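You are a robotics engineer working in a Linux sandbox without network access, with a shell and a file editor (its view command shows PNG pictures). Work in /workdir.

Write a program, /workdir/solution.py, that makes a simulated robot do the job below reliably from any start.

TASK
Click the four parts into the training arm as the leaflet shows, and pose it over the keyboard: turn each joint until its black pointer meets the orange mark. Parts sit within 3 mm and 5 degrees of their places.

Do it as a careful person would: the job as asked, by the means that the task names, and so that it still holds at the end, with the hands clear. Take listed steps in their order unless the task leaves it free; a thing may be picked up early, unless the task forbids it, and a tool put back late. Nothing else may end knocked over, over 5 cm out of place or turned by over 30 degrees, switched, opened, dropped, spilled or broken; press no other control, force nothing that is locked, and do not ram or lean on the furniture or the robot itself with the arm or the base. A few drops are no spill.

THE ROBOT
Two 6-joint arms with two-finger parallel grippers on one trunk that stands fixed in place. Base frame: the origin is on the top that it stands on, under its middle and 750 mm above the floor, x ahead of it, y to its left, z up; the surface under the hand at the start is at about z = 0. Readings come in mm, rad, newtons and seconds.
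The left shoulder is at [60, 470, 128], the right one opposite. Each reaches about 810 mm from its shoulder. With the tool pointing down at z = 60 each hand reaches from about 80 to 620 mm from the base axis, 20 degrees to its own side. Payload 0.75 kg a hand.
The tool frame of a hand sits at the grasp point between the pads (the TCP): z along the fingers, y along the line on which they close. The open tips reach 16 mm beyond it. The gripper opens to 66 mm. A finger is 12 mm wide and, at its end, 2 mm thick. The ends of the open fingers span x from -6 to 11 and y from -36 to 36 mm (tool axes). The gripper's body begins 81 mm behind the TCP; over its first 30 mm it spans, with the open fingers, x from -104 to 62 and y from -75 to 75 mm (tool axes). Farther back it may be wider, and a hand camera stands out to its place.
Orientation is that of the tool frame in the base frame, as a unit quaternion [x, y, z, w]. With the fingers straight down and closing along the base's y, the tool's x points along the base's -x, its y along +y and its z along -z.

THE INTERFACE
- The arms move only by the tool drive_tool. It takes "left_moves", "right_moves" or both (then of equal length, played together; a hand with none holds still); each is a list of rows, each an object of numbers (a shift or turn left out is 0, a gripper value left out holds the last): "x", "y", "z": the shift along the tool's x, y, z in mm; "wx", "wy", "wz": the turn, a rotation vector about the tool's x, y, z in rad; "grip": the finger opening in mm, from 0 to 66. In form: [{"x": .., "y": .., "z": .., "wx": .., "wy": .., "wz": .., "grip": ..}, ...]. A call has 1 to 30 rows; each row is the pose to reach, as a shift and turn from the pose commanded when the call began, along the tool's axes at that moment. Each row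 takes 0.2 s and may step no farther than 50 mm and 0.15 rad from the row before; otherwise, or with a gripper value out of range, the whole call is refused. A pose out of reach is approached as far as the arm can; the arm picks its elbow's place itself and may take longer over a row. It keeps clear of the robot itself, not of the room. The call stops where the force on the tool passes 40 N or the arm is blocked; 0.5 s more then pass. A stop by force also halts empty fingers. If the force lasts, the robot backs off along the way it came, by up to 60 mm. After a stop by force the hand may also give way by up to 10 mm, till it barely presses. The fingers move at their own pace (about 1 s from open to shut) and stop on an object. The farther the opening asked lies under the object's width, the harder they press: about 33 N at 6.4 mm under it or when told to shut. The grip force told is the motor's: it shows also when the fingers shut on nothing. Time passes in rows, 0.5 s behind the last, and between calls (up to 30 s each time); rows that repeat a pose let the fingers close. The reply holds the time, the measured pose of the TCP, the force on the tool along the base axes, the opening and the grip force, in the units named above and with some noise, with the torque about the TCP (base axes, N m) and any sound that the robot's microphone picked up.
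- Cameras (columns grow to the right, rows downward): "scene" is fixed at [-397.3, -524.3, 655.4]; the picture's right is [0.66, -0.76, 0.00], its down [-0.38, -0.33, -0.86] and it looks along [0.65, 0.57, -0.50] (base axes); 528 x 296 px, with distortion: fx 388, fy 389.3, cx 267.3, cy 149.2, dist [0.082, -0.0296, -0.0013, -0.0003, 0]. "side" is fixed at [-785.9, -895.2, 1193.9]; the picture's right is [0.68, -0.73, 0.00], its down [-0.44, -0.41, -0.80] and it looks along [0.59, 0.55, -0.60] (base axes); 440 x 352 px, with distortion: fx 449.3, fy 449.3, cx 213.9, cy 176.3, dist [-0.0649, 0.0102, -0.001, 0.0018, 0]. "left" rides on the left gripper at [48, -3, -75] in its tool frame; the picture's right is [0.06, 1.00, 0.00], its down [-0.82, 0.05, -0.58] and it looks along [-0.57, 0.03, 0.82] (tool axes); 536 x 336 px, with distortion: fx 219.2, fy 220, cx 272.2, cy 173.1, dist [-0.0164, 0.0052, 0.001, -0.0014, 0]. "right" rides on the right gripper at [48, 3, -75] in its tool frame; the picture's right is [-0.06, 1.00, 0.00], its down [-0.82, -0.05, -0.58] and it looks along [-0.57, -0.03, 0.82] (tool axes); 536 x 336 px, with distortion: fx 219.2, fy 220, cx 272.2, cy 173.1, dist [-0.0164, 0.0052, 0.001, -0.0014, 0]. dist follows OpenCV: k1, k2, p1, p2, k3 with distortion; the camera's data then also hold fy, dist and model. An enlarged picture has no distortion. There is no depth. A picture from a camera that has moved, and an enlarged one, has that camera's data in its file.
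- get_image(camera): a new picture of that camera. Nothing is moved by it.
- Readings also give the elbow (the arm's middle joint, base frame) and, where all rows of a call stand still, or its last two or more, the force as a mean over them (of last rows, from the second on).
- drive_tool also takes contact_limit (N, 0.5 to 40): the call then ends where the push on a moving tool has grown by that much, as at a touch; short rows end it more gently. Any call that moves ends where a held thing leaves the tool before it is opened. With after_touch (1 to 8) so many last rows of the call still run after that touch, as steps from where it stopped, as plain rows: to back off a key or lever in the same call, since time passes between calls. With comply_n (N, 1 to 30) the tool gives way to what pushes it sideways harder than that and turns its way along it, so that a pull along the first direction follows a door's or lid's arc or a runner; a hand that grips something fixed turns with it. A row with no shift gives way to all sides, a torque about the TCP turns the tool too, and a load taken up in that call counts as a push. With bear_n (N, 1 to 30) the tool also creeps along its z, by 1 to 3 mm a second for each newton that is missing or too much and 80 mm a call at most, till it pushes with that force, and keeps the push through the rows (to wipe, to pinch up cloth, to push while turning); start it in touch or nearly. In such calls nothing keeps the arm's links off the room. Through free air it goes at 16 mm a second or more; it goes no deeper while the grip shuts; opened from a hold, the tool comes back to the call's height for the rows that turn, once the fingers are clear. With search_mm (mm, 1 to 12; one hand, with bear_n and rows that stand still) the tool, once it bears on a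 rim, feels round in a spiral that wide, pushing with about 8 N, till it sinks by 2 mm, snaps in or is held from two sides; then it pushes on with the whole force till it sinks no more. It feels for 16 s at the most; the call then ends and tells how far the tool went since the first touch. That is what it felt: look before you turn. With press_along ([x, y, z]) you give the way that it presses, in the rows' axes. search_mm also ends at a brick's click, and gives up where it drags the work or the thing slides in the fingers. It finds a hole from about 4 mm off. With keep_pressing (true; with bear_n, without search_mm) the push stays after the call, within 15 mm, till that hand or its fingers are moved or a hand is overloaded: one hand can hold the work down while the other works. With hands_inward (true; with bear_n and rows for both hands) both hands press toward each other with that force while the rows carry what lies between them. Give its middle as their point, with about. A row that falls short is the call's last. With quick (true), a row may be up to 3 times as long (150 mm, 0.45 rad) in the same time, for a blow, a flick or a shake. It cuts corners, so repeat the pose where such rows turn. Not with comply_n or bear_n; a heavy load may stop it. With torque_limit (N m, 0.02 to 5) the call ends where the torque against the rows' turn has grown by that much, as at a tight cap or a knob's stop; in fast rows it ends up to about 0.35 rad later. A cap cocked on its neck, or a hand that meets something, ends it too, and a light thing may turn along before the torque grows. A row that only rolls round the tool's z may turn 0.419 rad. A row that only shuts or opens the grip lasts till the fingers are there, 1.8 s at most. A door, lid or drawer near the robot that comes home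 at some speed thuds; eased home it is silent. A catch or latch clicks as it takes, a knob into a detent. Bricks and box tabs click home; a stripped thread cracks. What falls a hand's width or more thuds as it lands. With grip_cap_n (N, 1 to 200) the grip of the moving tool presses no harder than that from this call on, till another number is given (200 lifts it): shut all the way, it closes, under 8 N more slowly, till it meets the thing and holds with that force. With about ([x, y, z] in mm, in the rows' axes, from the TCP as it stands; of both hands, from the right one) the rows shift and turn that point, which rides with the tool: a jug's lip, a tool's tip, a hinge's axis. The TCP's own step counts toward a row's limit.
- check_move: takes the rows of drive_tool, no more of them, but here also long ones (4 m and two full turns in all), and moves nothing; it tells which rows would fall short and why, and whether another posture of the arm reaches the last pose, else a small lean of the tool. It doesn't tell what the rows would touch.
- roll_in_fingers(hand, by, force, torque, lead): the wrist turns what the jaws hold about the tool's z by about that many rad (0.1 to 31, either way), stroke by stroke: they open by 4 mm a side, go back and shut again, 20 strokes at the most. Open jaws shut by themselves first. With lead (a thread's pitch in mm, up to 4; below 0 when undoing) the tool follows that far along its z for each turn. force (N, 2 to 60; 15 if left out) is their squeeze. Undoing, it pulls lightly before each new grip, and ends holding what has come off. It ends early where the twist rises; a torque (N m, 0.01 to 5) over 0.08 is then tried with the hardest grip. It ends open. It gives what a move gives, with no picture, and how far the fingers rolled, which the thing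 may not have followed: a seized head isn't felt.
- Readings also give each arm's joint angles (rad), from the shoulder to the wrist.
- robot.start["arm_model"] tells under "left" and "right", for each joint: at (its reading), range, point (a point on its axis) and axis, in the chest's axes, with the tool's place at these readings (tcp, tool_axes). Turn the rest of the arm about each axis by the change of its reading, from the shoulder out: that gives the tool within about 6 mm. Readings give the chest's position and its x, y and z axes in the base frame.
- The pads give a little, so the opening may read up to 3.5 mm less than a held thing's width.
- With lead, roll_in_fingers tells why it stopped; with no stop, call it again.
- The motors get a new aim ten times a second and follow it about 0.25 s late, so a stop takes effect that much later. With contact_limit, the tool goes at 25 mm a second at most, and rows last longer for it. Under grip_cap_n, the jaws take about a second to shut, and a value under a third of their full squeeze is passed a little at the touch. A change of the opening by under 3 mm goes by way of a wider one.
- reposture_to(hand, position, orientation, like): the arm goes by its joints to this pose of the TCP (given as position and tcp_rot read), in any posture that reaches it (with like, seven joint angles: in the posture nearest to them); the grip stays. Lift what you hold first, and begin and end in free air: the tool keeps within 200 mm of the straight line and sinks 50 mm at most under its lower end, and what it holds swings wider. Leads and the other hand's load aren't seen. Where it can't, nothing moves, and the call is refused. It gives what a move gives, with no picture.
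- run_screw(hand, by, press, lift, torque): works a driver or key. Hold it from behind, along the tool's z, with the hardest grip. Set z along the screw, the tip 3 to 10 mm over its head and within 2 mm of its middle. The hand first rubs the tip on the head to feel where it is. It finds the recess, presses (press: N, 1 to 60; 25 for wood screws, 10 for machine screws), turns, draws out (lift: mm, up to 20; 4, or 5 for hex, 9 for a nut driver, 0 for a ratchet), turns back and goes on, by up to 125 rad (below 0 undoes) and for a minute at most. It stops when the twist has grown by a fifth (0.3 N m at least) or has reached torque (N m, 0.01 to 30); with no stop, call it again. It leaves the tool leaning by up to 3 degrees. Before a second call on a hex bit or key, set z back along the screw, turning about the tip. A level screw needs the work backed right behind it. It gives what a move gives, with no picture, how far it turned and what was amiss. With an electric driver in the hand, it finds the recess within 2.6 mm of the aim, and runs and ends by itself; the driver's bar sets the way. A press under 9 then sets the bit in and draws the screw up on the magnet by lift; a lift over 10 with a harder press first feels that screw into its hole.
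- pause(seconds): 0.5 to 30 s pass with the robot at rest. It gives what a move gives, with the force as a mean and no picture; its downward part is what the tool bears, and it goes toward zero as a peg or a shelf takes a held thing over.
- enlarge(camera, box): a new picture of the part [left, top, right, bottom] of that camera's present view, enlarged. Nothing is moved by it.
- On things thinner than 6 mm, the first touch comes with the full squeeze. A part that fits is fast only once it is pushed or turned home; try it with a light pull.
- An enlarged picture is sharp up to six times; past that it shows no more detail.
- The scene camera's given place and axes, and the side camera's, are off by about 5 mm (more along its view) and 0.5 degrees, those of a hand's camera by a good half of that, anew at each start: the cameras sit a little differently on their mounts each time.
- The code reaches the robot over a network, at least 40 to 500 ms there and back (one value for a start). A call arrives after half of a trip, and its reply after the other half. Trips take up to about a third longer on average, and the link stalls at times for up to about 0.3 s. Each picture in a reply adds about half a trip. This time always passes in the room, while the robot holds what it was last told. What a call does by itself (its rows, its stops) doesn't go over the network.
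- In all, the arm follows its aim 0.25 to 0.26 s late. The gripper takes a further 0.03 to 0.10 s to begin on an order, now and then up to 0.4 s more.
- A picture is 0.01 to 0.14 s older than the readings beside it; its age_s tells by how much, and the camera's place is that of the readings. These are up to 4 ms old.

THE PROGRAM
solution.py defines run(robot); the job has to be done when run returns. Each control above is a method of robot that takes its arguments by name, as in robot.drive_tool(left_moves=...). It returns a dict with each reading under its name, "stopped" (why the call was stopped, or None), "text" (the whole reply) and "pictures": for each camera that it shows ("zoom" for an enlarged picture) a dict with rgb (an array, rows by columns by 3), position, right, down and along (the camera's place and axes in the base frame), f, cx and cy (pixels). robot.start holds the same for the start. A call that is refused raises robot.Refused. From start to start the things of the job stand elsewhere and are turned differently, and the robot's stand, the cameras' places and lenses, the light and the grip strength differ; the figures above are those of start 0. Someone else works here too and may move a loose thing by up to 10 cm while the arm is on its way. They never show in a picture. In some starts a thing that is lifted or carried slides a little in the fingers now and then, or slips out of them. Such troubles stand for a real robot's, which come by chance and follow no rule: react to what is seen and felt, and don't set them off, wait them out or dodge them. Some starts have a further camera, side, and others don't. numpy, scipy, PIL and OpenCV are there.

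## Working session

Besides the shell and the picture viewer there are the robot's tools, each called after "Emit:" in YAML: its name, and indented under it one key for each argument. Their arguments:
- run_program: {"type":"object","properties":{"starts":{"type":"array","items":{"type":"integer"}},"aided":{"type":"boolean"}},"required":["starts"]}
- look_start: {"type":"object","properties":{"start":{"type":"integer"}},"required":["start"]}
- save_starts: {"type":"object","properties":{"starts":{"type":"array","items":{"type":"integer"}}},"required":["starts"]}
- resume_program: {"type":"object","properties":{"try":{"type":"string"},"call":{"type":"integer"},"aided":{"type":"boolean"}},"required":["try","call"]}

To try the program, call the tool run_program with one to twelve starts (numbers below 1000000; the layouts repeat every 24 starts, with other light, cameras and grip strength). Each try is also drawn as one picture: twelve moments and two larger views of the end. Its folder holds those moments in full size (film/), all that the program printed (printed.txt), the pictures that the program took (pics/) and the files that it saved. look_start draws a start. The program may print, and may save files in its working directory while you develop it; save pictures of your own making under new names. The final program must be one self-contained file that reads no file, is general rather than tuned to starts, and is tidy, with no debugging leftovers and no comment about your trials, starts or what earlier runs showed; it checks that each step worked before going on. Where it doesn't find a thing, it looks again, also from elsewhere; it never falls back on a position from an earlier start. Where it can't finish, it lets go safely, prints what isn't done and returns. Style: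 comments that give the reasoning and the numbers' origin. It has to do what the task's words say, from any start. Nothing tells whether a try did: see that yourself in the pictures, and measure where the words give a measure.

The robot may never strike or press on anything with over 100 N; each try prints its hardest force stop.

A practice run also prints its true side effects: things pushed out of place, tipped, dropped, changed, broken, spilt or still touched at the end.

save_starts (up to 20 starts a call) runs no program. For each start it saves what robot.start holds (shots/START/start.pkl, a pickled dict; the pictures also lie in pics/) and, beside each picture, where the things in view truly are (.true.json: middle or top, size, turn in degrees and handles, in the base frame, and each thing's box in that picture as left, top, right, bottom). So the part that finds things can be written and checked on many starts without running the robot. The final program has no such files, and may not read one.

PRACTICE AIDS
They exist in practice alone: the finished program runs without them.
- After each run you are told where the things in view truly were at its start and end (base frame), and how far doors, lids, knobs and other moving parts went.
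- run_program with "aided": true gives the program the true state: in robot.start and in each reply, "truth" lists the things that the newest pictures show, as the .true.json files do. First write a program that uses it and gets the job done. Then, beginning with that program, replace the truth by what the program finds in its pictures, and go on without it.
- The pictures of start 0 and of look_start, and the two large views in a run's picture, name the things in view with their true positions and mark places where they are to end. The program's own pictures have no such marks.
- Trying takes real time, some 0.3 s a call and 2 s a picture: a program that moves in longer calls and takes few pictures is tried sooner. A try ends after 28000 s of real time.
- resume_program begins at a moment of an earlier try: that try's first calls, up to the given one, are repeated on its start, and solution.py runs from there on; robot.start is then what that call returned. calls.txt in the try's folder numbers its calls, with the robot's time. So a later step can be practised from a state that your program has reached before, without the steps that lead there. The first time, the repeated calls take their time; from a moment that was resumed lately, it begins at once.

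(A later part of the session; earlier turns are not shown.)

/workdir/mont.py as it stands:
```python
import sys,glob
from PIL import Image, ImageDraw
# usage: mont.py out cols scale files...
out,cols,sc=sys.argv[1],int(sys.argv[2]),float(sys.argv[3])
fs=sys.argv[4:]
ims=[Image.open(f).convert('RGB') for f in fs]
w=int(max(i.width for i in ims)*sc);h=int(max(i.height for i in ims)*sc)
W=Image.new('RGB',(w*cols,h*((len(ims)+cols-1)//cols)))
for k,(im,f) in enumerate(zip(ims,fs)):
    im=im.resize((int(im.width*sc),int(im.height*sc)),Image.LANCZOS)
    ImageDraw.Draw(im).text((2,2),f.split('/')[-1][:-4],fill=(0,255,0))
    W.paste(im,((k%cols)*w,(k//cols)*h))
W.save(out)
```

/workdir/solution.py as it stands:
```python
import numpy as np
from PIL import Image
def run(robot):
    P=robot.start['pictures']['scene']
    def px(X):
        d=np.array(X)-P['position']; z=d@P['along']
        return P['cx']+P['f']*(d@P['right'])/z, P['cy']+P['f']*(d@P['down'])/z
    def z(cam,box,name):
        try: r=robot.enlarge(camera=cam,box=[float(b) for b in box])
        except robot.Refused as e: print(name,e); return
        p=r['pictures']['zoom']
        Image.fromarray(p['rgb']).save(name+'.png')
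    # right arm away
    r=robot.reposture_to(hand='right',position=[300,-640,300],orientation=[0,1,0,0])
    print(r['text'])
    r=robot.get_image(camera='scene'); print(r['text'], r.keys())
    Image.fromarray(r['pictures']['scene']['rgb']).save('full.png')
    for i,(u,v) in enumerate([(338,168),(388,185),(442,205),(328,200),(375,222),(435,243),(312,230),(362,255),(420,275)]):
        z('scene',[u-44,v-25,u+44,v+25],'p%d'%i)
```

View /workdir/v/a.png

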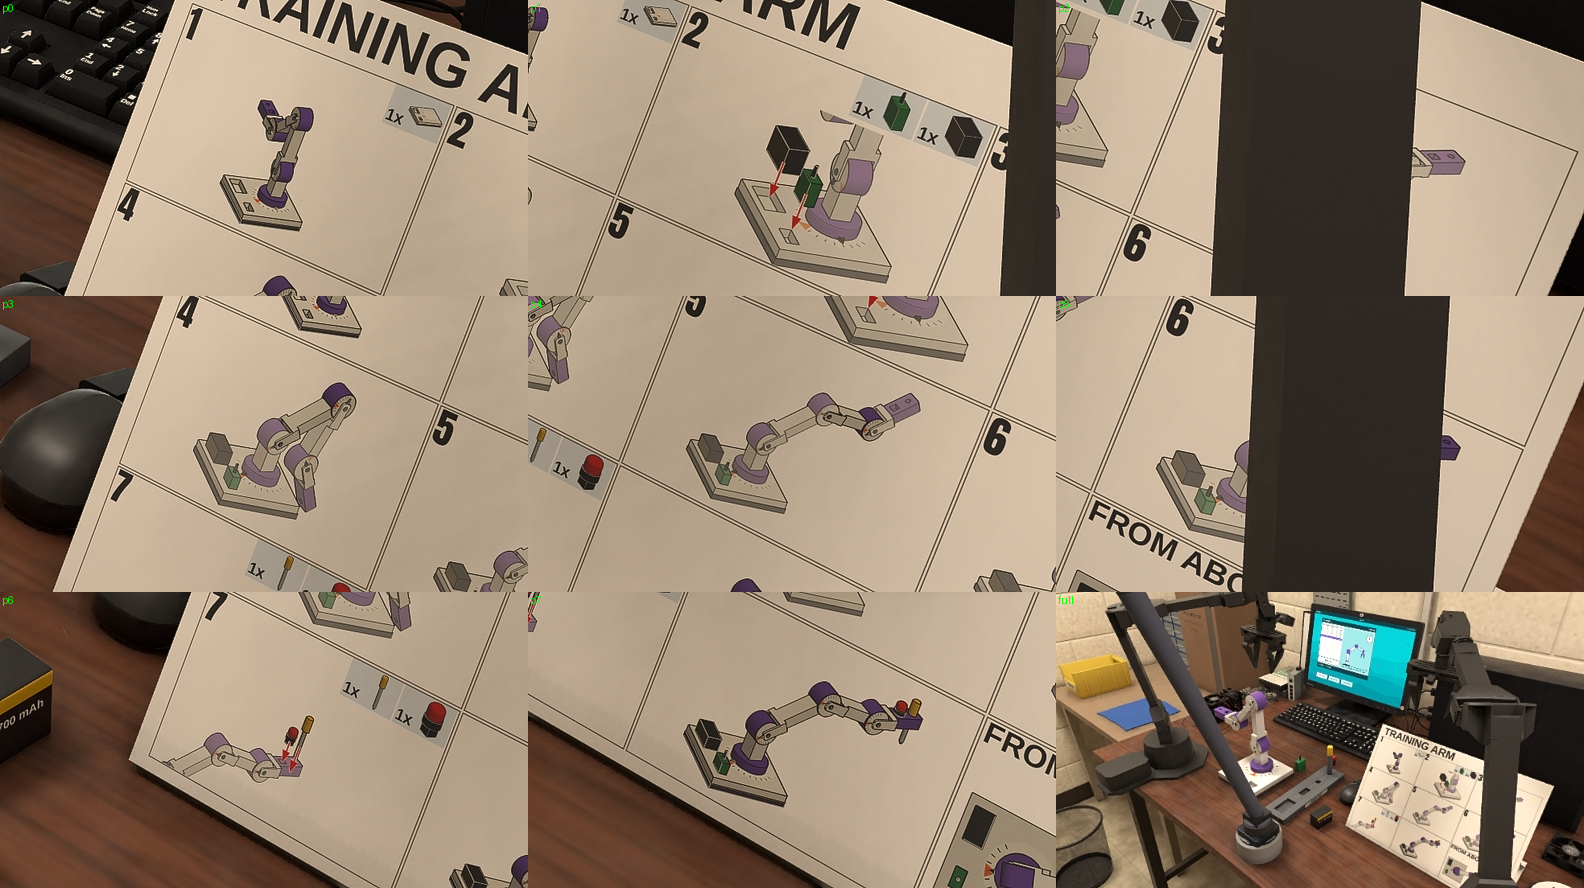

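View /workdir/runs/005_start0/film.png

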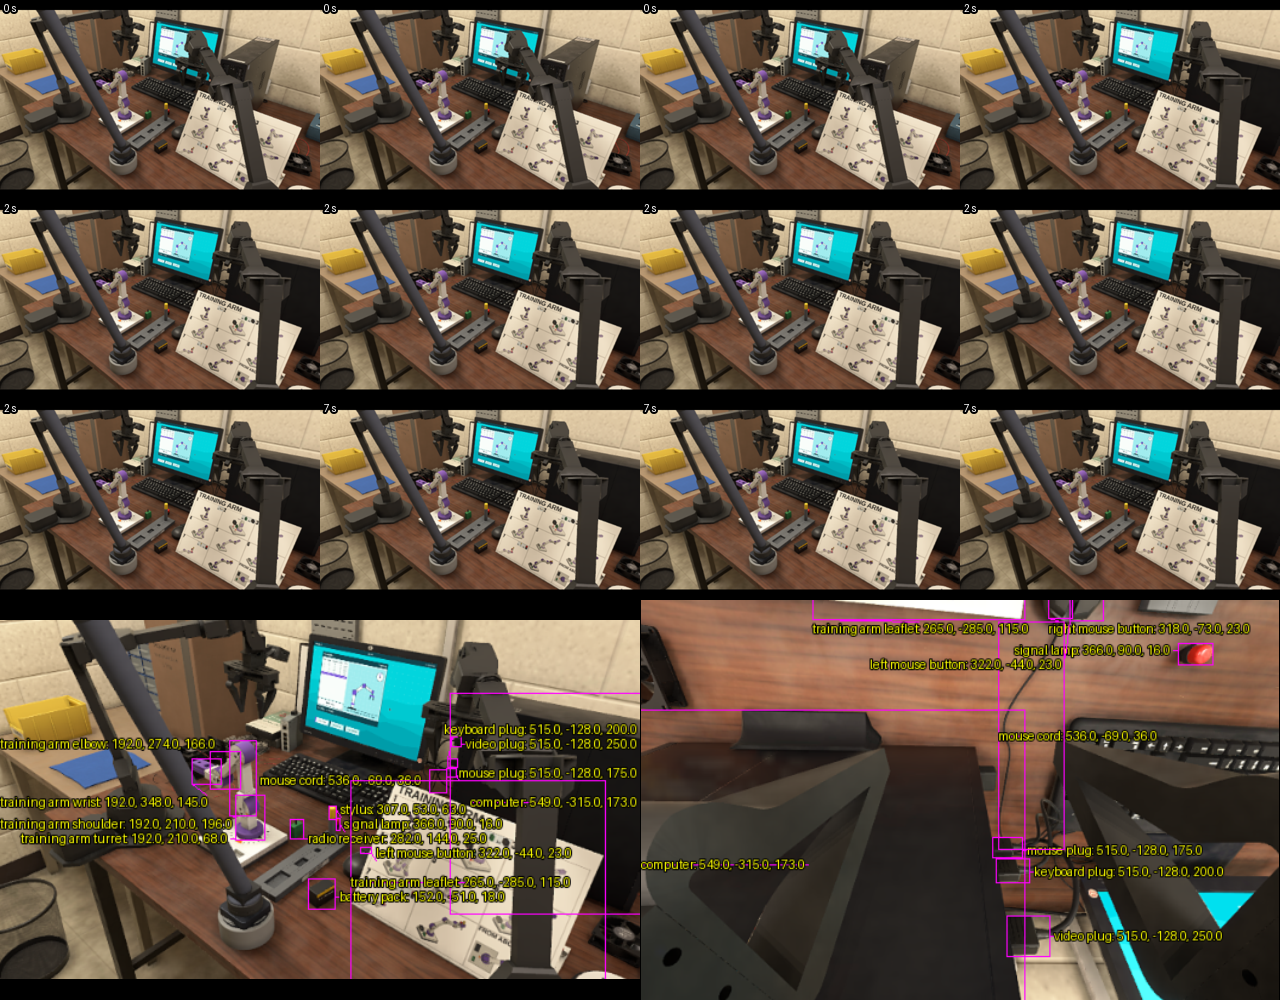

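```bash
cd /workdir; python3 - <<'E'
import json,glob
for s in [14,21,3,15]:
    for t in json.load(open(f'shots/{s}/pics/000_scene.true.json'))['things']:
        if t['name'] in ['battery pack','radio receiver','signal lamp','stylus']: print(s,t)
E
cat > xlib.py <<'E'
import numpy as np, pickle, cv2, time
from PIL import Image
from scipy.spatial.transform import Rotation as Rot
np.set_printoptions(precision=1,suppress=True,linewidth=160)
DOWN=np.array([[-1.,0,0],[0,1,0],[0,0,-1]])
def Rz(a): return Rot.from_euler('z',a,degrees=True).as_matrix()
def Ry(a): return Rot.from_euler('y',a,degrees=True).as_matrix()
def Rx(a): return Rot.from_euler('x',a,degrees=True).as_matrix()
def ori(yaw,tilt=0):
    "yaw 0: camera on -x side. tilt>0: fingers lean so that the camera comes over the TCP"
    return Rz(yaw)@DOWN@Ry(tilt)
class X:
    def __init__(s,robot):
        s.r=robot; s.last=dict(robot.start); s.log=[]; s.n=0
    def pose(s,h='left'):
        return np.array(s.last[h+'_position']),Rot.from_quat(s.last[h+'_tcp_rot']).as_matrix()
    def upd(s,r):
        s.last.update({k:v for k,v in r.items() if k!='pictures'}); return r
    def rows(s,p,R,h,step=40,rstep=0.13,grip=None):
        p0,R0=s.pose(h)
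        d=R0.T@(np.array(p,float)-p0); w=Rot.from_matrix(R0.T@R).as_rotvec()
        n=max(1,int(np.ceil(max(np.linalg.norm(d)/step,np.linalg.norm(w)/rstep))))
        out=[]
        for i in range(1,n+1):
            t=i/n; row=dict(zip(['x','y','z','wx','wy','wz'],map(float,np.r_[d*t,w*t])))
            if grip is not None: row['grip']=float(grip)
            out.append(row)
        return out
    def go(s,p,R=None,h='left',step=40,grip=None,it=1,say=True,**kw):
        if R is None: R=s.pose(h)[1]
        for k in range(it):
            rows=s.rows(p,R,h,step,grip=grip)[:30]
            r=s.upd(s.r.drive_tool(**{h+'_moves':rows},**kw))
            if say: s.show(h,p,R)
            if r['stopped']: break
        return r
    def show(s,h='left',p=None,R=None):
        q,Q=s.pose(h); L=s.last
        e='' if p is None else 'err %s %s'%(q-p,np.degrees(Rot.from_matrix(Q@R.T).as_rotvec()))
        print('t%.1f'%L['time_s'],h[0],q,e,'F',L[h+'_ft_force'],'g',L[h+'_grip_width'],L[h+'_grasp_force'],L['stopped'] or '',[l for l in L['text'].split('\n') if 'sound' in l or 'heard' in l] or '')
    def pic(s,cam,name,box=None):
        r=s.r.get_image(camera=cam) if box is None else s.r.enlarge(camera=cam,box=[float(b) for b in box])
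        p=dict(list(r['pictures'].values())[0]); p['cam']=cam
        p['read']={k:v for k,v in s.last.items() if k.startswith(('left_','right_'))}
        p['truth']=r.get('truth')
        Image.fromarray(p['rgb']).save(name+'.png')
        pickle.dump(p,open(name+'.pkl','wb'))
        return p
    def zoom_at(s,cam,name,X,z=4,P=None):
        P=P or s.r.start['pictures'][cam]
        d=np.array(X)-P['position']; zz=d@P['along']
        u,v=P['cx']+P['f']*(d@P['right'])/zz, P['cy']+P['f']*(d@P['down'])/zz
        H,W=P['rgb'].shape[:2]; a,b=W/z/2,H/z/2
        u=np.clip(u,a,W-a); v=np.clip(v,b,H-b)
        return s.pic(cam,name,[u-a,v-b,u+a,v+b])
    def park(s):
        p,R=s.pose('right')
        if p[1]>-300:
            s.go([220,p[1]-20,270],DOWN,'right'); s.go([190,-330,290],DOWN,'right')
E
cat > e1.py <<'E'
def run(robot):
    import os
    print(os.getcwd(), os.path.exists('/workdir/xlib.py'))
    x=X(robot)
    x.park()
    print([k for k in x.last]); 
    t=time.time()
    r=x.go([320,320,330],DOWN); print(r.keys(), r.get('pictures',{}).keys(),time.time()-t)
    for i,P in enumerate([[335,-420,190],[290,-420,120],[240,-400,40]]):
        x.zoom_at('scene','leaf%d'%i,P,4)
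    x.zoom_at('scene','grip0',[320,320,420],3)
    x.go([200,260,340],ori(0),it=2)
    x.pic('left','a0')
    x.go([200,260,340],ori(90),it=2)
    x.zoom_at('scene','grip1',[200,260,430],3)
    x.go([130,210,320],ori(0,30),it=2)
    x.pic('left','a1')
    x.pic('left','a1z',[170,60,400,204])
    x.go([170,210,330],ori(0,0),it=2)
    x.go([170,210,330],ori(-90,0),it=1)
    x.go([170,210,330],ori(-180,0),it=1)
    x.zoom_at('scene','grip2',[170,210,420],3)
    x.go([110,210,300],ori(-180,30),it=2)
    x.pic('left','a2')
    x.pic('left','a2z',[170,100,400,244])
    x.pic('scene','full')
E
cat xlib.py e1.py > solution.py
```

```text
14 {'name': 'battery pack', 'centre': [107.0, -43.0, 14.0], 'size': [50.0, 28.0, 36.0], 'yaw': -4.0, 'tilt': 90, 'foot_top_z': [0.0, 28.0], 'box': [227, 212, 251, 238]}
14 {'name': 'radio receiver', 'centre': [318.0, 191.0, 25.0], 'size': [30.0, 16.0, 50.0], 'yaw': 45.0, 'tilt': 0, 'foot_top_z': [0.0, 50.0], 'box': [219, 128, 225, 143]}
14 {'name': 'signal lamp', 'centre': [389.0, 38.0, 16.0], 'size': [20.0, 20.0, 31.0], 'yaw': -140.0, 'tilt': 0, 'foot_top_z': [0.0, 31.0], 'box': [273, 139, 280, 148]}
14 {'name': 'stylus', 'centre': [320.0, 37.0, 63.0], 'size': [15.0, 15.0, 86.0], 'yaw': 0.0, 'tilt': 0, 'foot_top_z': [20.0, 106.0], 'box': [260, 135, 266, 145]}
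21 {'name': 'battery pack', 'centre': [195.0, -35.0, 18.0], 'size': [50.0, 28.0, 36.0], 'yaw': -91.0, 'tilt': 0, 'foot_top_z': [0.0, 36.0], 'box': [247, 184, 267, 207]}
21 {'name': 'radio receiver', 'centre': [222.0, 52.0, 32.0], 'size': [30.0, 16.0, 50.0], 'yaw': 12.0, 'tilt': 0, 'foot_top_z': [7.0, 57.0], 'box': [235, 162, 245, 177]}
21 {'name': 'signal lamp', 'centre': [272.0, 4.0, 10.0], 'size': [20.0, 20.0, 31.0], 'yaw': 5.0, 'tilt': 91, 'foot_top_z': [-4.0, 24.0], 'box': [259, 167, 270, 176]}
21 {'name': 'stylus', 'centre': [328.0, 74.0, 63.0], 'size': [15.0, 15.0, 86.0], 'yaw': 12.0, 'tilt': 0, 'foot_top_z': [20.0, 106.0], 'box': [256, 123, 262, 133]}
3 {'name': 'battery pack', 'centre': [154.0, -9.0, 25.0], 'size': [50.0, 28.0, 36.0], 'yaw': 2.0, 'tilt': 0, 'foot_top_z': [7.0, 43.0], 'box': [239, 179, 259, 201]}
3 {'name': 'radio receiver', 'centre': [321.0, 142.0, 25.0], 'size': [30.0, 16.0, 50.0], 'yaw': 67.0, 'tilt': 0, 'foot_top_z': [0.0, 50.0], 'box': [246, 127, 254, 142]}
3 {'name': 'signal lamp', 'centre': [203.0, -105.0, 16.0], 'size': [20.0, 20.0, 31.0], 'yaw': -101.0, 'tilt': 0, 'foot_top_z': [0.0, 31.0], 'box': [284, 195, 292, 206]}
3 {'name': 'stylus', 'centre': [336.0, -2.0, 63.0], 'size': [15.0, 15.0, 86.0], 'yaw': 2.0, 'tilt': 0, 'foot_top_z': [20.0, 106.0], 'box': [287, 130, 293, 140]}
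15 {'name': 'battery pack', 'centre': [113.0, -106.0, 18.0], 'size': [50.0, 28.0, 36.0], 'yaw': -2.0, 'tilt': 0, 'foot_top_z': [0.0, 36.0], 'box': [238, 208, 262, 233]}
15 {'name': 'radio receiver', 'centre': [205.0, 52.0, 25.0], 'size': [30.0, 16.0, 50.0], 'yaw': 166.0, 'tilt': 0, 'foot_top_z': [0.0, 50.0], 'box': [236, 162, 248, 178]}
15 {'name': 'signal lamp', 'centre': [373.0, 150.0, 16.0], 'size': [20.0, 20.0, 31.0], 'yaw': 106.0, 'tilt': 0, 'foot_top_z': [0.0, 31.0], 'box': [264, 128, 270, 139]}
15 {'name': 'stylus', 'centre': [344.0, -1.0, 63.0], 'size': [15.0, 15.0, 86.0], 'yaw': -1.0, 'tilt': 0, 'foot_top_z': [20.0, 106.0], 'box': [290, 134, 295, 144]}
```

Emit:
run_program:
  starts: [0]

```text
start 0: the program ran to its end; ended at 36 s after 27 calls; force stops 0; side effects: none; picture: runs/006_start0/film.png
truly, at the start (base frame, mm): battery pack middle [152.0, -51.0, 18.0], turned -7.0 degrees; radio receiver middle [282.0, 144.0, 25.0], turned 177.0 degrees; signal lamp middle [366.0, 90.0, 16.0], turned 40.0 degrees; stylus middle [307.0, 53.0, 63.0], turned 2.0 degrees; usb stick middle [372.0, -192.0, 154.0], turned -177.0 degrees; training arm elbow middle [192.0, 274.0, 166.0], turned to 45.0 degrees (shut -75.0, open 45.0); training arm wrist middle [192.0, 348.0, 145.0], turned to -45.0 degrees (shut -75.0, open 75.0); training arm shoulder middle [192.0, 210.0, 196.0], turned to 0.0 degrees (shut -30.0, open 75.0); left mouse button middle [322.0, -44.0, 23.0], slid to -0.0 (shut 0.0, open 1.0); scroll wheel middle [325.0, -59.0, 22.0], turned to -0.0 degrees (shut 0.0, open 360.0); right mouse button middle [318.0, -73.0, 23.0], slid to -0.0 (shut 0.0, open 1.0); disc tray middle [451.0, -214.0, 262.0], slid to 0.0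 (shut 0.0, open 130.0); mouse middle [295.0, -55.0, 18.0], turned -98.0 degrees; keypad point key middle [469.0, 21.0, 20.0], slid to -0.0 (shut 0.0, open 4.0); keypad enter key middle [479.0, 2.0, 21.0], slid to -0.0 (shut 0.0, open 4.0); keypad zero key middle [468.0, 49.0, 20.0], slid to -0.0 (shut 0.0, open 4.0)
truly, at the end (base frame, mm): battery pack middle [152.0, -51.0, 18.0], turned -7.0 degrees; radio receiver middle [282.0, 144.0, 25.0], turned 177.0 degrees; signal lamp middle [366.0, 90.0, 16.0], turned 40.0 degrees; stylus middle [307.0, 53.0, 63.0], turned 2.0 degrees; training arm shoulder middle [192.0, 210.0, 196.0], turned to 0.0 degrees (shut -30.0, open 75.0); training arm elbow middle [192.0, 274.0, 166.0], turned to 45.0 degrees (shut -75.0, open 45.0); training arm wrist middle [192.0, 348.0, 145.0], turned to -45.0 degrees (shut -75.0, open 75.0); eject button middle [388.0, -222.0, 255.0], slid to -0.0 (shut 0.0, open 1.0); training arm leaflet middle [265.0, -285.0, 115.0], turned -90.0 degrees; training arm turret middle [192.0, 210.0, 68.0], turned to 90.0 degrees (shut -45.0, open 135.0); training arm middle [170.0, 210.0, 13.0], turned -90.0 degrees; disc tray middle [451.0, -214.0, 262.0], slid to 0.0 (shut 0.0, open 130.0); usb stick middle [330.0, -441.0, 8.0], turned -22.0 degrees; arm kit rack middle [207.0, 50.0, 40.0], turned 2.0 degrees; blank disc middle [275.0, -550.0, 10.0], turned -90.0 degrees; disc holder middle [275.0, -550.0, 10.0], turned -90.0 degrees
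truly, parts that move: training arm elbow turns from -75 (shut) to 45 (open) degrees: 45 at the start, 45 to 45 on the way, 45 at the end; training arm wrist turns from -75 (shut) to 75 (open) degrees: -45 at the start, -45 to -45 on the way, -45 at the end; training arm shoulder turns from -30 (shut) to 75 (open) degrees: 0 at the start, 0 to 0 on the way, 0 at the end; left mouse button slides from 0 (shut) to 1 (open) mm: -0 at the start, -0 to -0 on the way, -0 at the end; scroll wheel turns from 0 (shut) to 360 (open) degrees: -0 at the start, -0 to -0 on the way, -0 at the end; right mouse button slides from 0 (shut) to 1 (open) mm: -0 at the start, -0 to -0 on the way, -0 at the end; disc tray slides from 0 (shut) to 130 (open) mm: 0 at the start, 0 to 0 on the way, 0 at the end; keypad point key slides from 0 (shut) to 4 (open) mm: -0 at the start, -0 to -0 on the way, -0 at the end
/workdir/runs/006_start0 True
t1.5 r [219.7 -58.5 265.3] err [-0.3  3.3 -4.7] [-0.6 -0.1  0.5] F [1.3, 4.4, 2.4] g 66.2 0.1  
t3.7 r [ 187.3 -330.4  293.8] err [-2.7 -0.4  3.8] [ 1.6 -0.5 -0.7] F [0.3, 1.3, 1.7] g 66.2 0.1  
['stopped', 'text', 'time_s', 'left_position', 'left_tcp_rot', 'left_ft_force', 'left_moment', 'left_grip_width', 'left_grasp_force', 'left_joint angles', 'left_elbow', 'right_position', 'right_tcp_rot', 'right_ft_force', 'right_moment', 'right_grip_width', 'right_grasp_force', 'right_joint angles', 'right_elbow', 'chest position', 'chest axes', 'pictures', 'arm_model', "right joints allow a turn about the tool's z of"]
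t4.9 l [318.3 321.3 329.6] err [-1.7  1.3 -0.4] [ 0.   0.  -0.1] F [-2.4, 0.0, -2.5] g 65.8 0.1  
dict_keys(['stopped', 'text', 'time_s', 'left_position', 'left_tcp_rot', 'left_ft_force', 'left_moment', 'left_grip_width', 'left_grasp_force', 'left_joint angles', 'left_elbow', 'right_position', 'right_tcp_rot', 'right_ft_force', 'right_moment', 'right_grip_width', 'right_grasp_force', 'right_joint angles', 'right_elbow', "left joints allow a turn about the tool's z of", 'chest position', 'chest axes', 'pictures']) dict_keys([]) 0.515188455581665
t8.8 l [203.8 257.4 340.3] err [ 3.8 -2.6  0.3] [ 0.1 -0.2 -0.3] F [1.2, -1.2, 1.8] g 65.8 0.0  
t9.8 l [199.8 259.7 339.6] err [-0.2 -0.3 -0.4] [ 0.2 -0.2  0.2] F [1.5, -1.7, 1.5] g 65.8 0.1  
t13.9 l [197.8 260.2 339.5] err [-2.2  0.2 -0.5] [ 0.2  0.3 -0.4] F [0.6, -0.9, 0.3] g 65.8 0.1  
t14.9 l [198.5 260.  339.6] err [-1.5  0.  -0.4] [0.1 0.1 0.1] F [0.0, 0.3, -0.1] g 65.8 0.0  
t18.9 l [132.6 211.9 320.4] err [2.6 1.9 0.4] [ 0.1 -0.6  1.2] F [-0.8, 2.6, -2.1] g 65.8 0.0  
t19.9 l [131.  210.5 320.5] err [1.  0.5 0.5] [0.1 0.1 0.2] F [-1.6, 2.5, -2.9] g 65.8 0.1  
t22.9 l [169.5 206.8 328.5] err [-0.5 -3.2 -1.5] [ 0.   0.9 -1. ] F [1.8, -1.6, 0.9] g 65.8 0.1  
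t24.1 l [171.  208.8 330.7] err [ 1.  -1.2  0.7] [ 0.1 -0.6  0.1] F [1.6, -2.0, 1.1] g 65.8 0.0  
t27.6 l [167.9 209.6 330.6] err [-2.1 -0.4  0.6] [-0.4 -0.1 -0. ] F [1.4, -2.4, 1.2] g 65.8 0.0  
t31.0 l [169.8 210.9 329.8] err [-0.2  0.9 -0.2] [ 0.  -0.3  0.3] F [0.0, 0.1, 0.1] g 65.8 0.0  
t33.2 l [109.2 209.6 300.8] err [-0.8 -0.4  0.8] [ 0.   0.2 -0.5] F [0.7, -0.7, 1.8] g 65.8 0.0  
t34.2 l [110.7 210.1 299.9] err [ 0.7  0.1 -0.1] [ 0.  -0.3 -0.1] F [-0.5, -1.3, 1.3] g 65.8 0.1
```

```bash
cd /workdir; d=runs/006_start0; python3 mont.py v/a.png 3 1 $d/leaf?.png $d/grip?.png $d/a0.png $d/a1.png $d/a1z.png $d/a2.png $d/a2z.png $d/full.png
```

```text
(no output)
```

View /workdir/v/a.png

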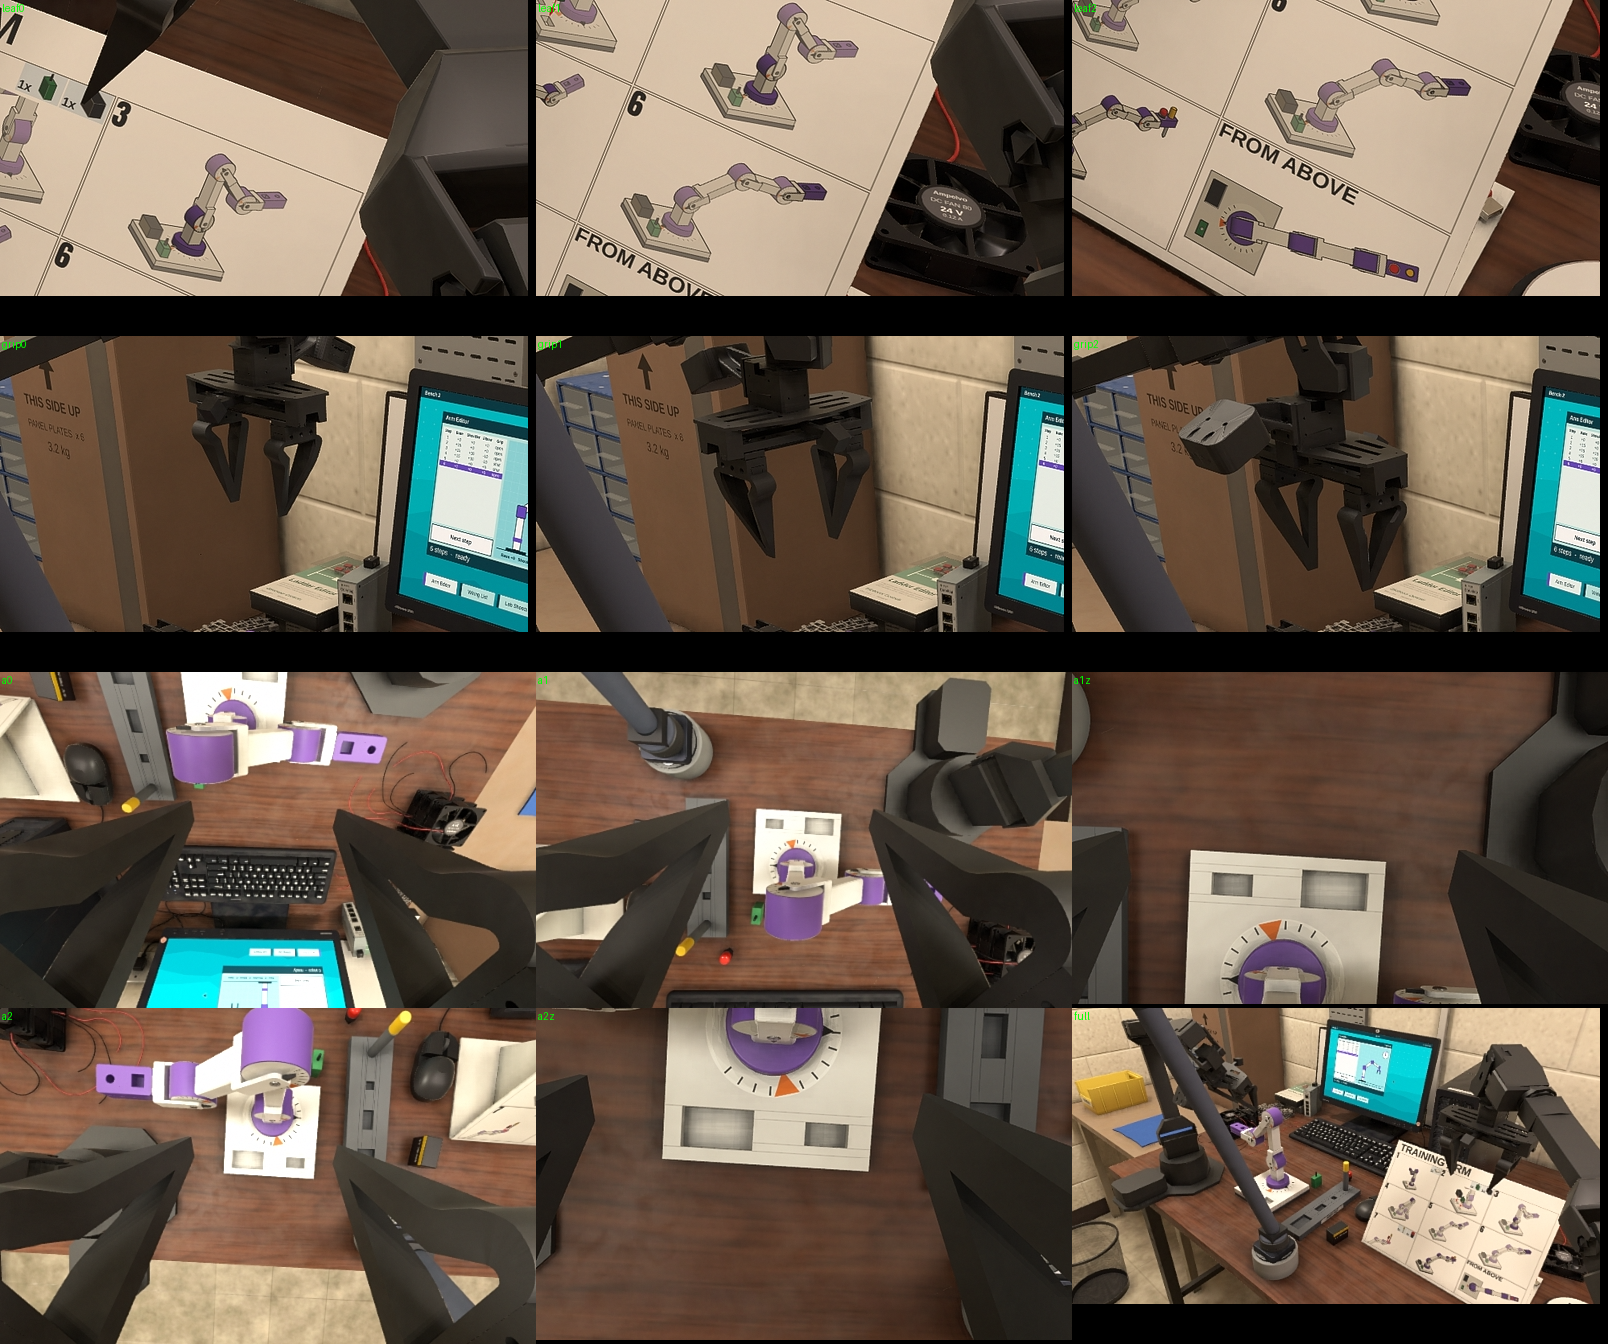

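```bash
cd /workdir; cat >> xlib.py <<'E'
    def campic(s,h='left'):
        p,R=s.pose(h); S=s.r.start; P0=S['pictures'][h]
        p0,R0=np.array(S[h+'_position']),Rot.from_quat(S[h+'_tcp_rot']).as_matrix()
        T=R@R0.T; P=dict(P0); P['position']=p+T@(P0['position']-p0)
        for k in ('right','down','along'): P[k]=T@P0[k]
        return P
    def hz(s,name,X,z,h='left'):
        return s.zoom_at(h,name,X,z,s.campic(h))
E
cat > e1.py <<'E'
def run(robot):
    x=X(robot)
    x.park()
    B=[160,210,26]
    x.go([250,300,330],DOWN,say=False)
    k=0
    for p,yaw,tilt in [([130,210,320],0,30),([130,210,330],45,30),([130,210,330],-45,30),([130,210,330],-90,30),([130,210,330],-135,30),([110,210,300],-180,30),([110,210,200],-180,30),([110,210,130],-180,30),([115,180,100],-180,20),([90,210,200],-180,40),([90,210,300],-180,20),([200,100,320],-180,20),([260,60,250],-180,20),([280,60,220],-90,0),([260,100,330],-90,0),([330,210,320],0,45),([330,210,320],-90,30)]:
        x.go(p,ori(yaw,tilt),it=2,say=False); x.show()
        P=x.pic('left','w%02d'%k)
        x.hz('z%02d'%k,B,1.8 if p[2]>150 else 1.2)
        k+=1
    for t in P['truth']: print(t)
    x.zoom_at('scene','s0',[192,300,160],6)
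    x.zoom_at('scene','s1',[192,210,210],6)
    x.zoom_at('scene','s2',[192,210,90],6)
E
cat xlib.py e1.py > solution.py
```

```text
(no output)
```

Emit:
run_program:
  starts: [0]
  aided: true

```text
start 0: the program ran to its end; ended at 74 s after 74 calls; force stops 0; side effects: none; picture: runs/007_start0/film.png
truly, at the start (base frame, mm): battery pack middle [152.0, -51.0, 18.0], turned -7.0 degrees; radio receiver middle [282.0, 144.0, 25.0], turned 177.0 degrees; signal lamp middle [366.0, 90.0, 16.0], turned 40.0 degrees; stylus middle [307.0, 53.0, 63.0], turned 2.0 degrees; usb stick middle [372.0, -192.0, 154.0], turned -177.0 degrees; training arm elbow middle [192.0, 274.0, 166.0], turned to 45.0 degrees (shut -75.0, open 45.0); training arm wrist middle [192.0, 348.0, 145.0], turned to -45.0 degrees (shut -75.0, open 75.0); training arm shoulder middle [192.0, 210.0, 196.0], turned to 0.0 degrees (shut -30.0, open 75.0); left mouse button middle [322.0, -44.0, 23.0], slid to -0.0 (shut 0.0, open 1.0); scroll wheel middle [325.0, -59.0, 22.0], turned to -0.0 degrees (shut 0.0, open 360.0); right mouse button middle [318.0, -73.0, 23.0], slid to -0.0 (shut 0.0, open 1.0); disc tray middle [451.0, -214.0, 262.0], slid to 0.0 (shut 0.0, open 130.0); mouse middle [295.0, -55.0, 18.0], turned -98.0 degrees; keypad point key middle [469.0, 21.0, 20.0], slid to -0.0 (shut 0.0, open 4.0); keypad enter key middle [479.0, 2.0, 21.0], slid to -0.0 (shut 0.0, open 4.0); keypad zero key middle [468.0, 49.0, 20.0], slid to -0.0 (shut 0.0, open 4.0)
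truly, at the end (base frame, mm): battery pack middle [152.0, -51.0, 18.0], turned -7.0 degrees; radio receiver middle [282.0, 144.0, 25.0], turned 177.0 degrees; signal lamp middle [366.0, 90.0, 16.0], turned 40.0 degrees; stylus middle [307.0, 53.0, 63.0], turned 2.0 degrees; training arm shoulder middle [192.0, 210.0, 196.0], turned to 0.0 degrees (shut -30.0, open 75.0); training arm elbow middle [192.0, 274.0, 166.0], turned to 45.0 degrees (shut -75.0, open 45.0); eject button middle [388.0, -222.0, 255.0], slid to -0.0 (shut 0.0, open 1.0); training arm leaflet middle [265.0, -285.0, 115.0], turned -90.0 degrees; usb stick middle [372.0, -192.0, 154.0], turned -177.0 degrees; training arm turret middle [192.0, 210.0, 68.0], turned to 90.0 degrees (shut -45.0, open 135.0); disc tray middle [451.0, -214.0, 262.0], slid to 0.0 (shut 0.0, open 130.0); training arm wrist middle [192.0, 348.0, 145.0], turned to -45.0 degrees (shut -75.0, open 75.0); arm kit rack middle [207.0, 50.0, 40.0], turned 2.0 degrees; usb stick middle [330.0, -441.0, 8.0], turned -22.0 degrees; training arm middle [170.0, 210.0, 13.0], turned -90.0 degrees; left mouse button middle [322.0, -44.0, 23.0], slid to -0.0 (shut 0.0, open 1.0)
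truly, parts that move: training arm elbow turns from -75 (shut) to 45 (open) degrees: 45 at the start, 45 to 45 on the way, 45 at the end; training arm wrist turns from -75 (shut) to 75 (open) degrees: -45 at the start, -45 to -45 on the way, -45 at the end; training arm shoulder turns from -30 (shut) to 75 (open) degrees: 0 at the start, 0 to 0 on the way, 0 at the end; left mouse button slides from 0 (shut) to 1 (open) mm: -0 at the start, -0 to -0 on the way, -0 at the end; scroll wheel turns from 0 (shut) to 360 (open) degrees: -0 at the start, -0 to -0 on the way, -0 at the end; right mouse button slides from 0 (shut) to 1 (open) mm: -0 at the start, -0 to -0 on the way, -0 at the end; disc tray slides from 0 (shut) to 130 (open) mm: 0 at the start, 0 to 0 on the way, 0 at the end; keypad point key slides from 0 (shut) to 4 (open) mm: -0 at the start, -0 to -0 on the way, -0 at the end
{'name': 'battery pack', 'centre': [152.0, -51.0, 18.0], 'size': [50.0, 28.0, 36.0], 'yaw': -7.0, 'tilt': 0, 'foot_top_z': [0.0, 36.0]}
{'name': 'radio receiver', 'centre': [282.0, 144.0, 25.0], 'size': [30.0, 16.0, 50.0], 'yaw': 177.0, 'tilt': 0, 'foot_top_z': [0.0, 50.0]}
{'name': 'signal lamp', 'centre': [366.0, 90.0, 16.0], 'size': [20.0, 20.0, 31.0], 'yaw': 40.0, 'tilt': 0, 'foot_top_z': [0.0, 31.0]}
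{'name': 'stylus', 'centre': [307.0, 53.0, 63.0], 'size': [15.0, 15.0, 86.0], 'yaw': 2.0, 'tilt': 0, 'foot_top_z': [20.0, 106.0]}
{'name': 'training arm shoulder', 'centre': [192.0, 210.0, 196.0], 'moves': 'turns', 'axis': [-1.0, 0.0, 0.0], 'pivot': [192.0, 210.0, 100.0], 'now': 0.0, 'shut_open': [-30.0, 75.0]}
{'name': 'training arm elbow', 'centre': [192.0, 274.0, 166.0], 'moves': 'turns', 'axis': [-1.0, 0.0, 0.0], 'pivot': [192.0, 210.0, 230.0], 'now': 45.0, 'shut_open': [-75.0, 45.0]}
{'name': 'training arm leaflet', 'centre': [265.0, -285.0, 115.0], 'size': [360.0, 173.0, 231.0], 'yaw': -90.0, 'tilt': 0, 'foot_top_z': [0.0, 231.0]}
{'name': 'usb stick', 'centre': [372.0, -192.0, 154.0], 'size': [19.0, 10.0, 46.0], 'yaw': -177.0, 'tilt': 90, 'foot_top_z': [145.0, 164.0]}
{'name': 'training arm turret', 'centre': [192.0, 210.0, 68.0], 'moves': 'turns', 'axis': [0.0, 0.0, 1.0], 'pivot': [192.0, 210.0, 26.0], 'now': 90.0, 'shut_open': [-45.0, 135.0]}
{'name': 'disc tray', 'centre': [451.0, -214.0, 262.0], 'handles': [[390.0, -222.0, 290.0]], 'moves': 'slides', 'axis': [-1.0, -0.05, 0.0], 'now': 0.0, 'shut_open': [0.0, 130.0]}
{'name': 'training arm wrist', 'centre': [192.0, 348.0, 145.0], 'moves': 'turns', 'axis': [-1.0, 0.0, 0.0], 'pivot': [192.0, 295.0, 145.0], 'now': -45.0, 'shut_open': [-75.0, 75.0]}
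{'name': 'arm kit rack', 'centre': [207.0, 50.0, 40.0], 'size': [250.0, 70.0, 80.0], 'yaw': 2.0, 'tilt': 0, 'foot_top_z': [0.0, 80.0]}
{'name': 'usb stick', 'centre': [330.0, -441.0, 8.0], 'size': [19.0, 10.0, 46.0], 'yaw': -22.0, 'tilt': 90, 'foot_top_z': [3.0, 13.0]}
{'name': 'training arm', 'centre': [170.0, 210.0, 13.0], 'size': [150.0, 150.0, 26.0], 'yaw': -90.0, 'tilt': 0, 'foot_top_z': [0.0, 26.0]}
{'name': 'left mouse button', 'centre': [322.0, -44.0, 23.0], 'handles': [[327.0, -45.0, 27.0]], 'moves': 'slides', 'axis': [0.0, 0.0, -1.0], 'now': -0.0, 'shut_open': [0.0, 1.0]}
{'name': 'scroll wheel', 'centre': [325.0, -59.0, 22.0], 'moves': 'turns', 'axis': [-0.14, -0.99, 0.0], 'pivot': [325.0, -59.0, 22.0], 'now': -0.0, 'shut_open': [0.0, 360.0]}
```

```bash
cd /workdir; d=runs/007_start0; head -18 $d/printed.txt; python3 mont.py v/a.png 4 0.75 $d/z??.png $d/s?.png
```

```text
t1.5 r [219.7 -58.5 265.3] err [-0.3  3.3 -4.7] [-0.6 -0.1  0.5] F [1.3, 4.4, 2.4] g 66.2 0.1  
t3.7 r [ 187.3 -330.4  293.8] err [-2.7 -0.4  3.8] [ 1.6 -0.5 -0.7] F [0.3, 1.3, 1.7] g 66.2 0.1  
t7.7 l [129.5 208.7 322.5]  F [0.4, -0.2, 1.0] g 65.8 0.1  
t11.9 l [128.  210.4 330. ]  F [1.0, -2.0, 1.5] g 65.8 0.0  
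t17.2 l [129.  212.1 327.6]  F [0.1, 1.3, -1.0] g 65.8 0.1  
t20.3 l [128.9 211.7 325.9]  F [-0.2, 1.2, -0.1] g 65.8 0.1  
t23.5 l [127.8 211.  323.4]  F [0.1, 0.6, 0.0] g 65.8 0.0  
t26.7 l [126.9 210.6 321. ]  F [0.2, 1.3, -0.6] g 65.8 0.0  
t33.7 l [109.6 209.7 196.5]  F [-0.5, -2.6, 0.3] g 65.8 0.0  
t37.0 l [109.5 210.  129.9]  F [-0.5, -0.5, 1.5] g 65.8 0.0  
t40.5 l [114.7 180.   99.4]  F [-0.5, 2.1, 0.3] g 65.8 0.0  
t44.1 l [ 91.1 209.6 200.6]  F [-0.2, -0.2, -1.8] g 65.8 0.0  
t47.8 l [ 88.8 210.6 301.6]  F [-0.4, 1.0, -2.0] g 65.8 0.2  
t51.5 l [202.3  99.2 321.2]  F [-0.3, 3.1, -1.6] g 65.8 0.0  
t55.0 l [260.3  58.4 249.3]  F [-0.5, -0.5, 0.6] g 65.8 0.0  
t60.8 l [280.2  59.7 214.2]  F [1.3, -3.4, 0.7] g 65.8 0.1  
t64.4 l [259.2 102.8 336. ]  F [-1.7, 2.8, -2.6] g 65.8 0.1  
t68.1 l [269.3 119.9 337.1]  F [0.2, -0.3, 1.1] g 65.8 0.1  
```

View /workdir/v/a.png

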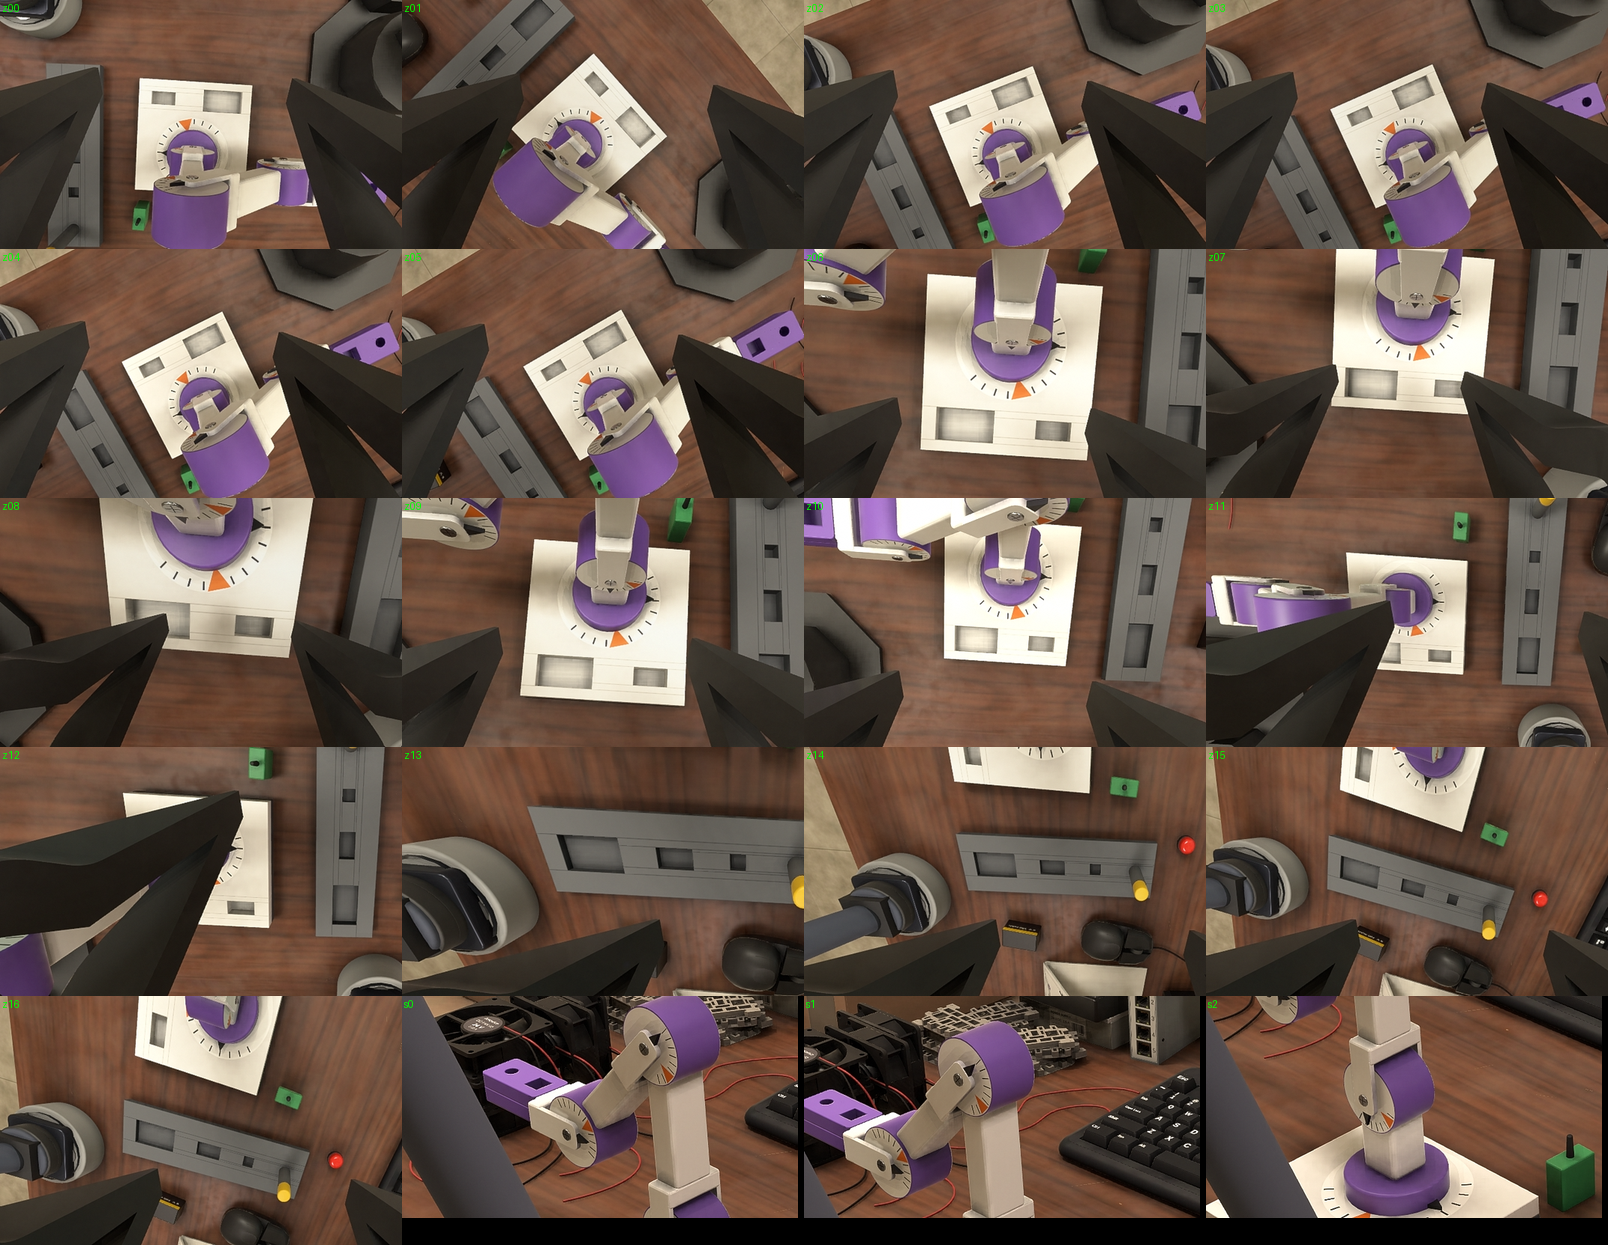

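```bash
cd /workdir; cat > ana.py <<'E'
import numpy as np, pickle, cv2, glob
from PIL import Image
from scipy.spatial.transform import Rotation as Rot
np.set_printoptions(precision=2,suppress=True,linewidth=160)
def ld(f): return pickle.load(open(f,'rb'))
def sv(a,f='v/a.png',sc=1):
    if sc!=1: a=cv2.resize(a,None,fx=sc,fy=sc,interpolation=cv2.INTER_CUBIC)
    Image.fromarray(a).save(f)
E
python3 - <<'E'
from ana import *
for k in range(7):
    P=ld('runs/007_start0/z%02d.pkl'%k); print(P['read']['left_joint angles'])
P=ld('runs/007_start0/z09.pkl'); im=P['rgb']; print(im.shape,P['f'],P['cx'],P['cy'])
g=im[...,2].astype(np.float32)
c=np.array([[176,58],[383,72],[377,278],[159,265]],np.float32)
c=cv2.cornerSubPix(g,c.reshape(-1,1,2).copy(),(6,6),(-1,-1),(3,30,.01)).reshape(-1,2); print(c)
# plate coords: picture up=+x, left=+y
W=np.array([[75,75],[75,-75],[-75,-75],[-75,75]],np.float32)
S=6
D=np.c_[(80-W[:,1])*S,(80-W[:,0])*S].astype(np.float32)
H=cv2.getPerspectiveTransform(c,D)
o=cv2.warpPerspective(im,H,(160*S,160*S),flags=cv2.INTER_CUBIC)
for t in range(-70,80,10):
    a=(80-t)*S
    cv2.line(o,(a,0),(a,12),(0,255,0));cv2.putText(o,str(t),(a-10,24),0,.4,(0,255,0))
    cv2.line(o,(0,a),(12,a),(0,255,0));cv2.putText(o,str(t),(12,a+4),0,.4,(0,255,0))
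sv(o)
E
```

```text
[0.995, -0.143, 0.0, 1.504, 0.489, 2.025, 1.161]
[0.937, -0.38, 0.0, 1.702, 0.524, 1.712, 1.822]
[1.079, -0.047, 0.0, 1.379, 0.386, 2.189, 0.813]
[1.089, -0.044, 0.0, 1.379, 0.368, 2.19, 0.771]
[1.105, -0.038, 0.0, 1.379, 0.353, 2.192, 0.735]
[1.124, -0.033, 0.0, 1.379, 0.325, 2.194, 0.677]
[1.758, -0.281, 0.0, 2.063, -0.508, 1.491, -1.311]
(332, 536, 3) 386.0 271.8 250.2
[[176.07  54.4 ]
 [383.51  69.27]
 [375.98 276.69]
 [157.07 262.76]]
```

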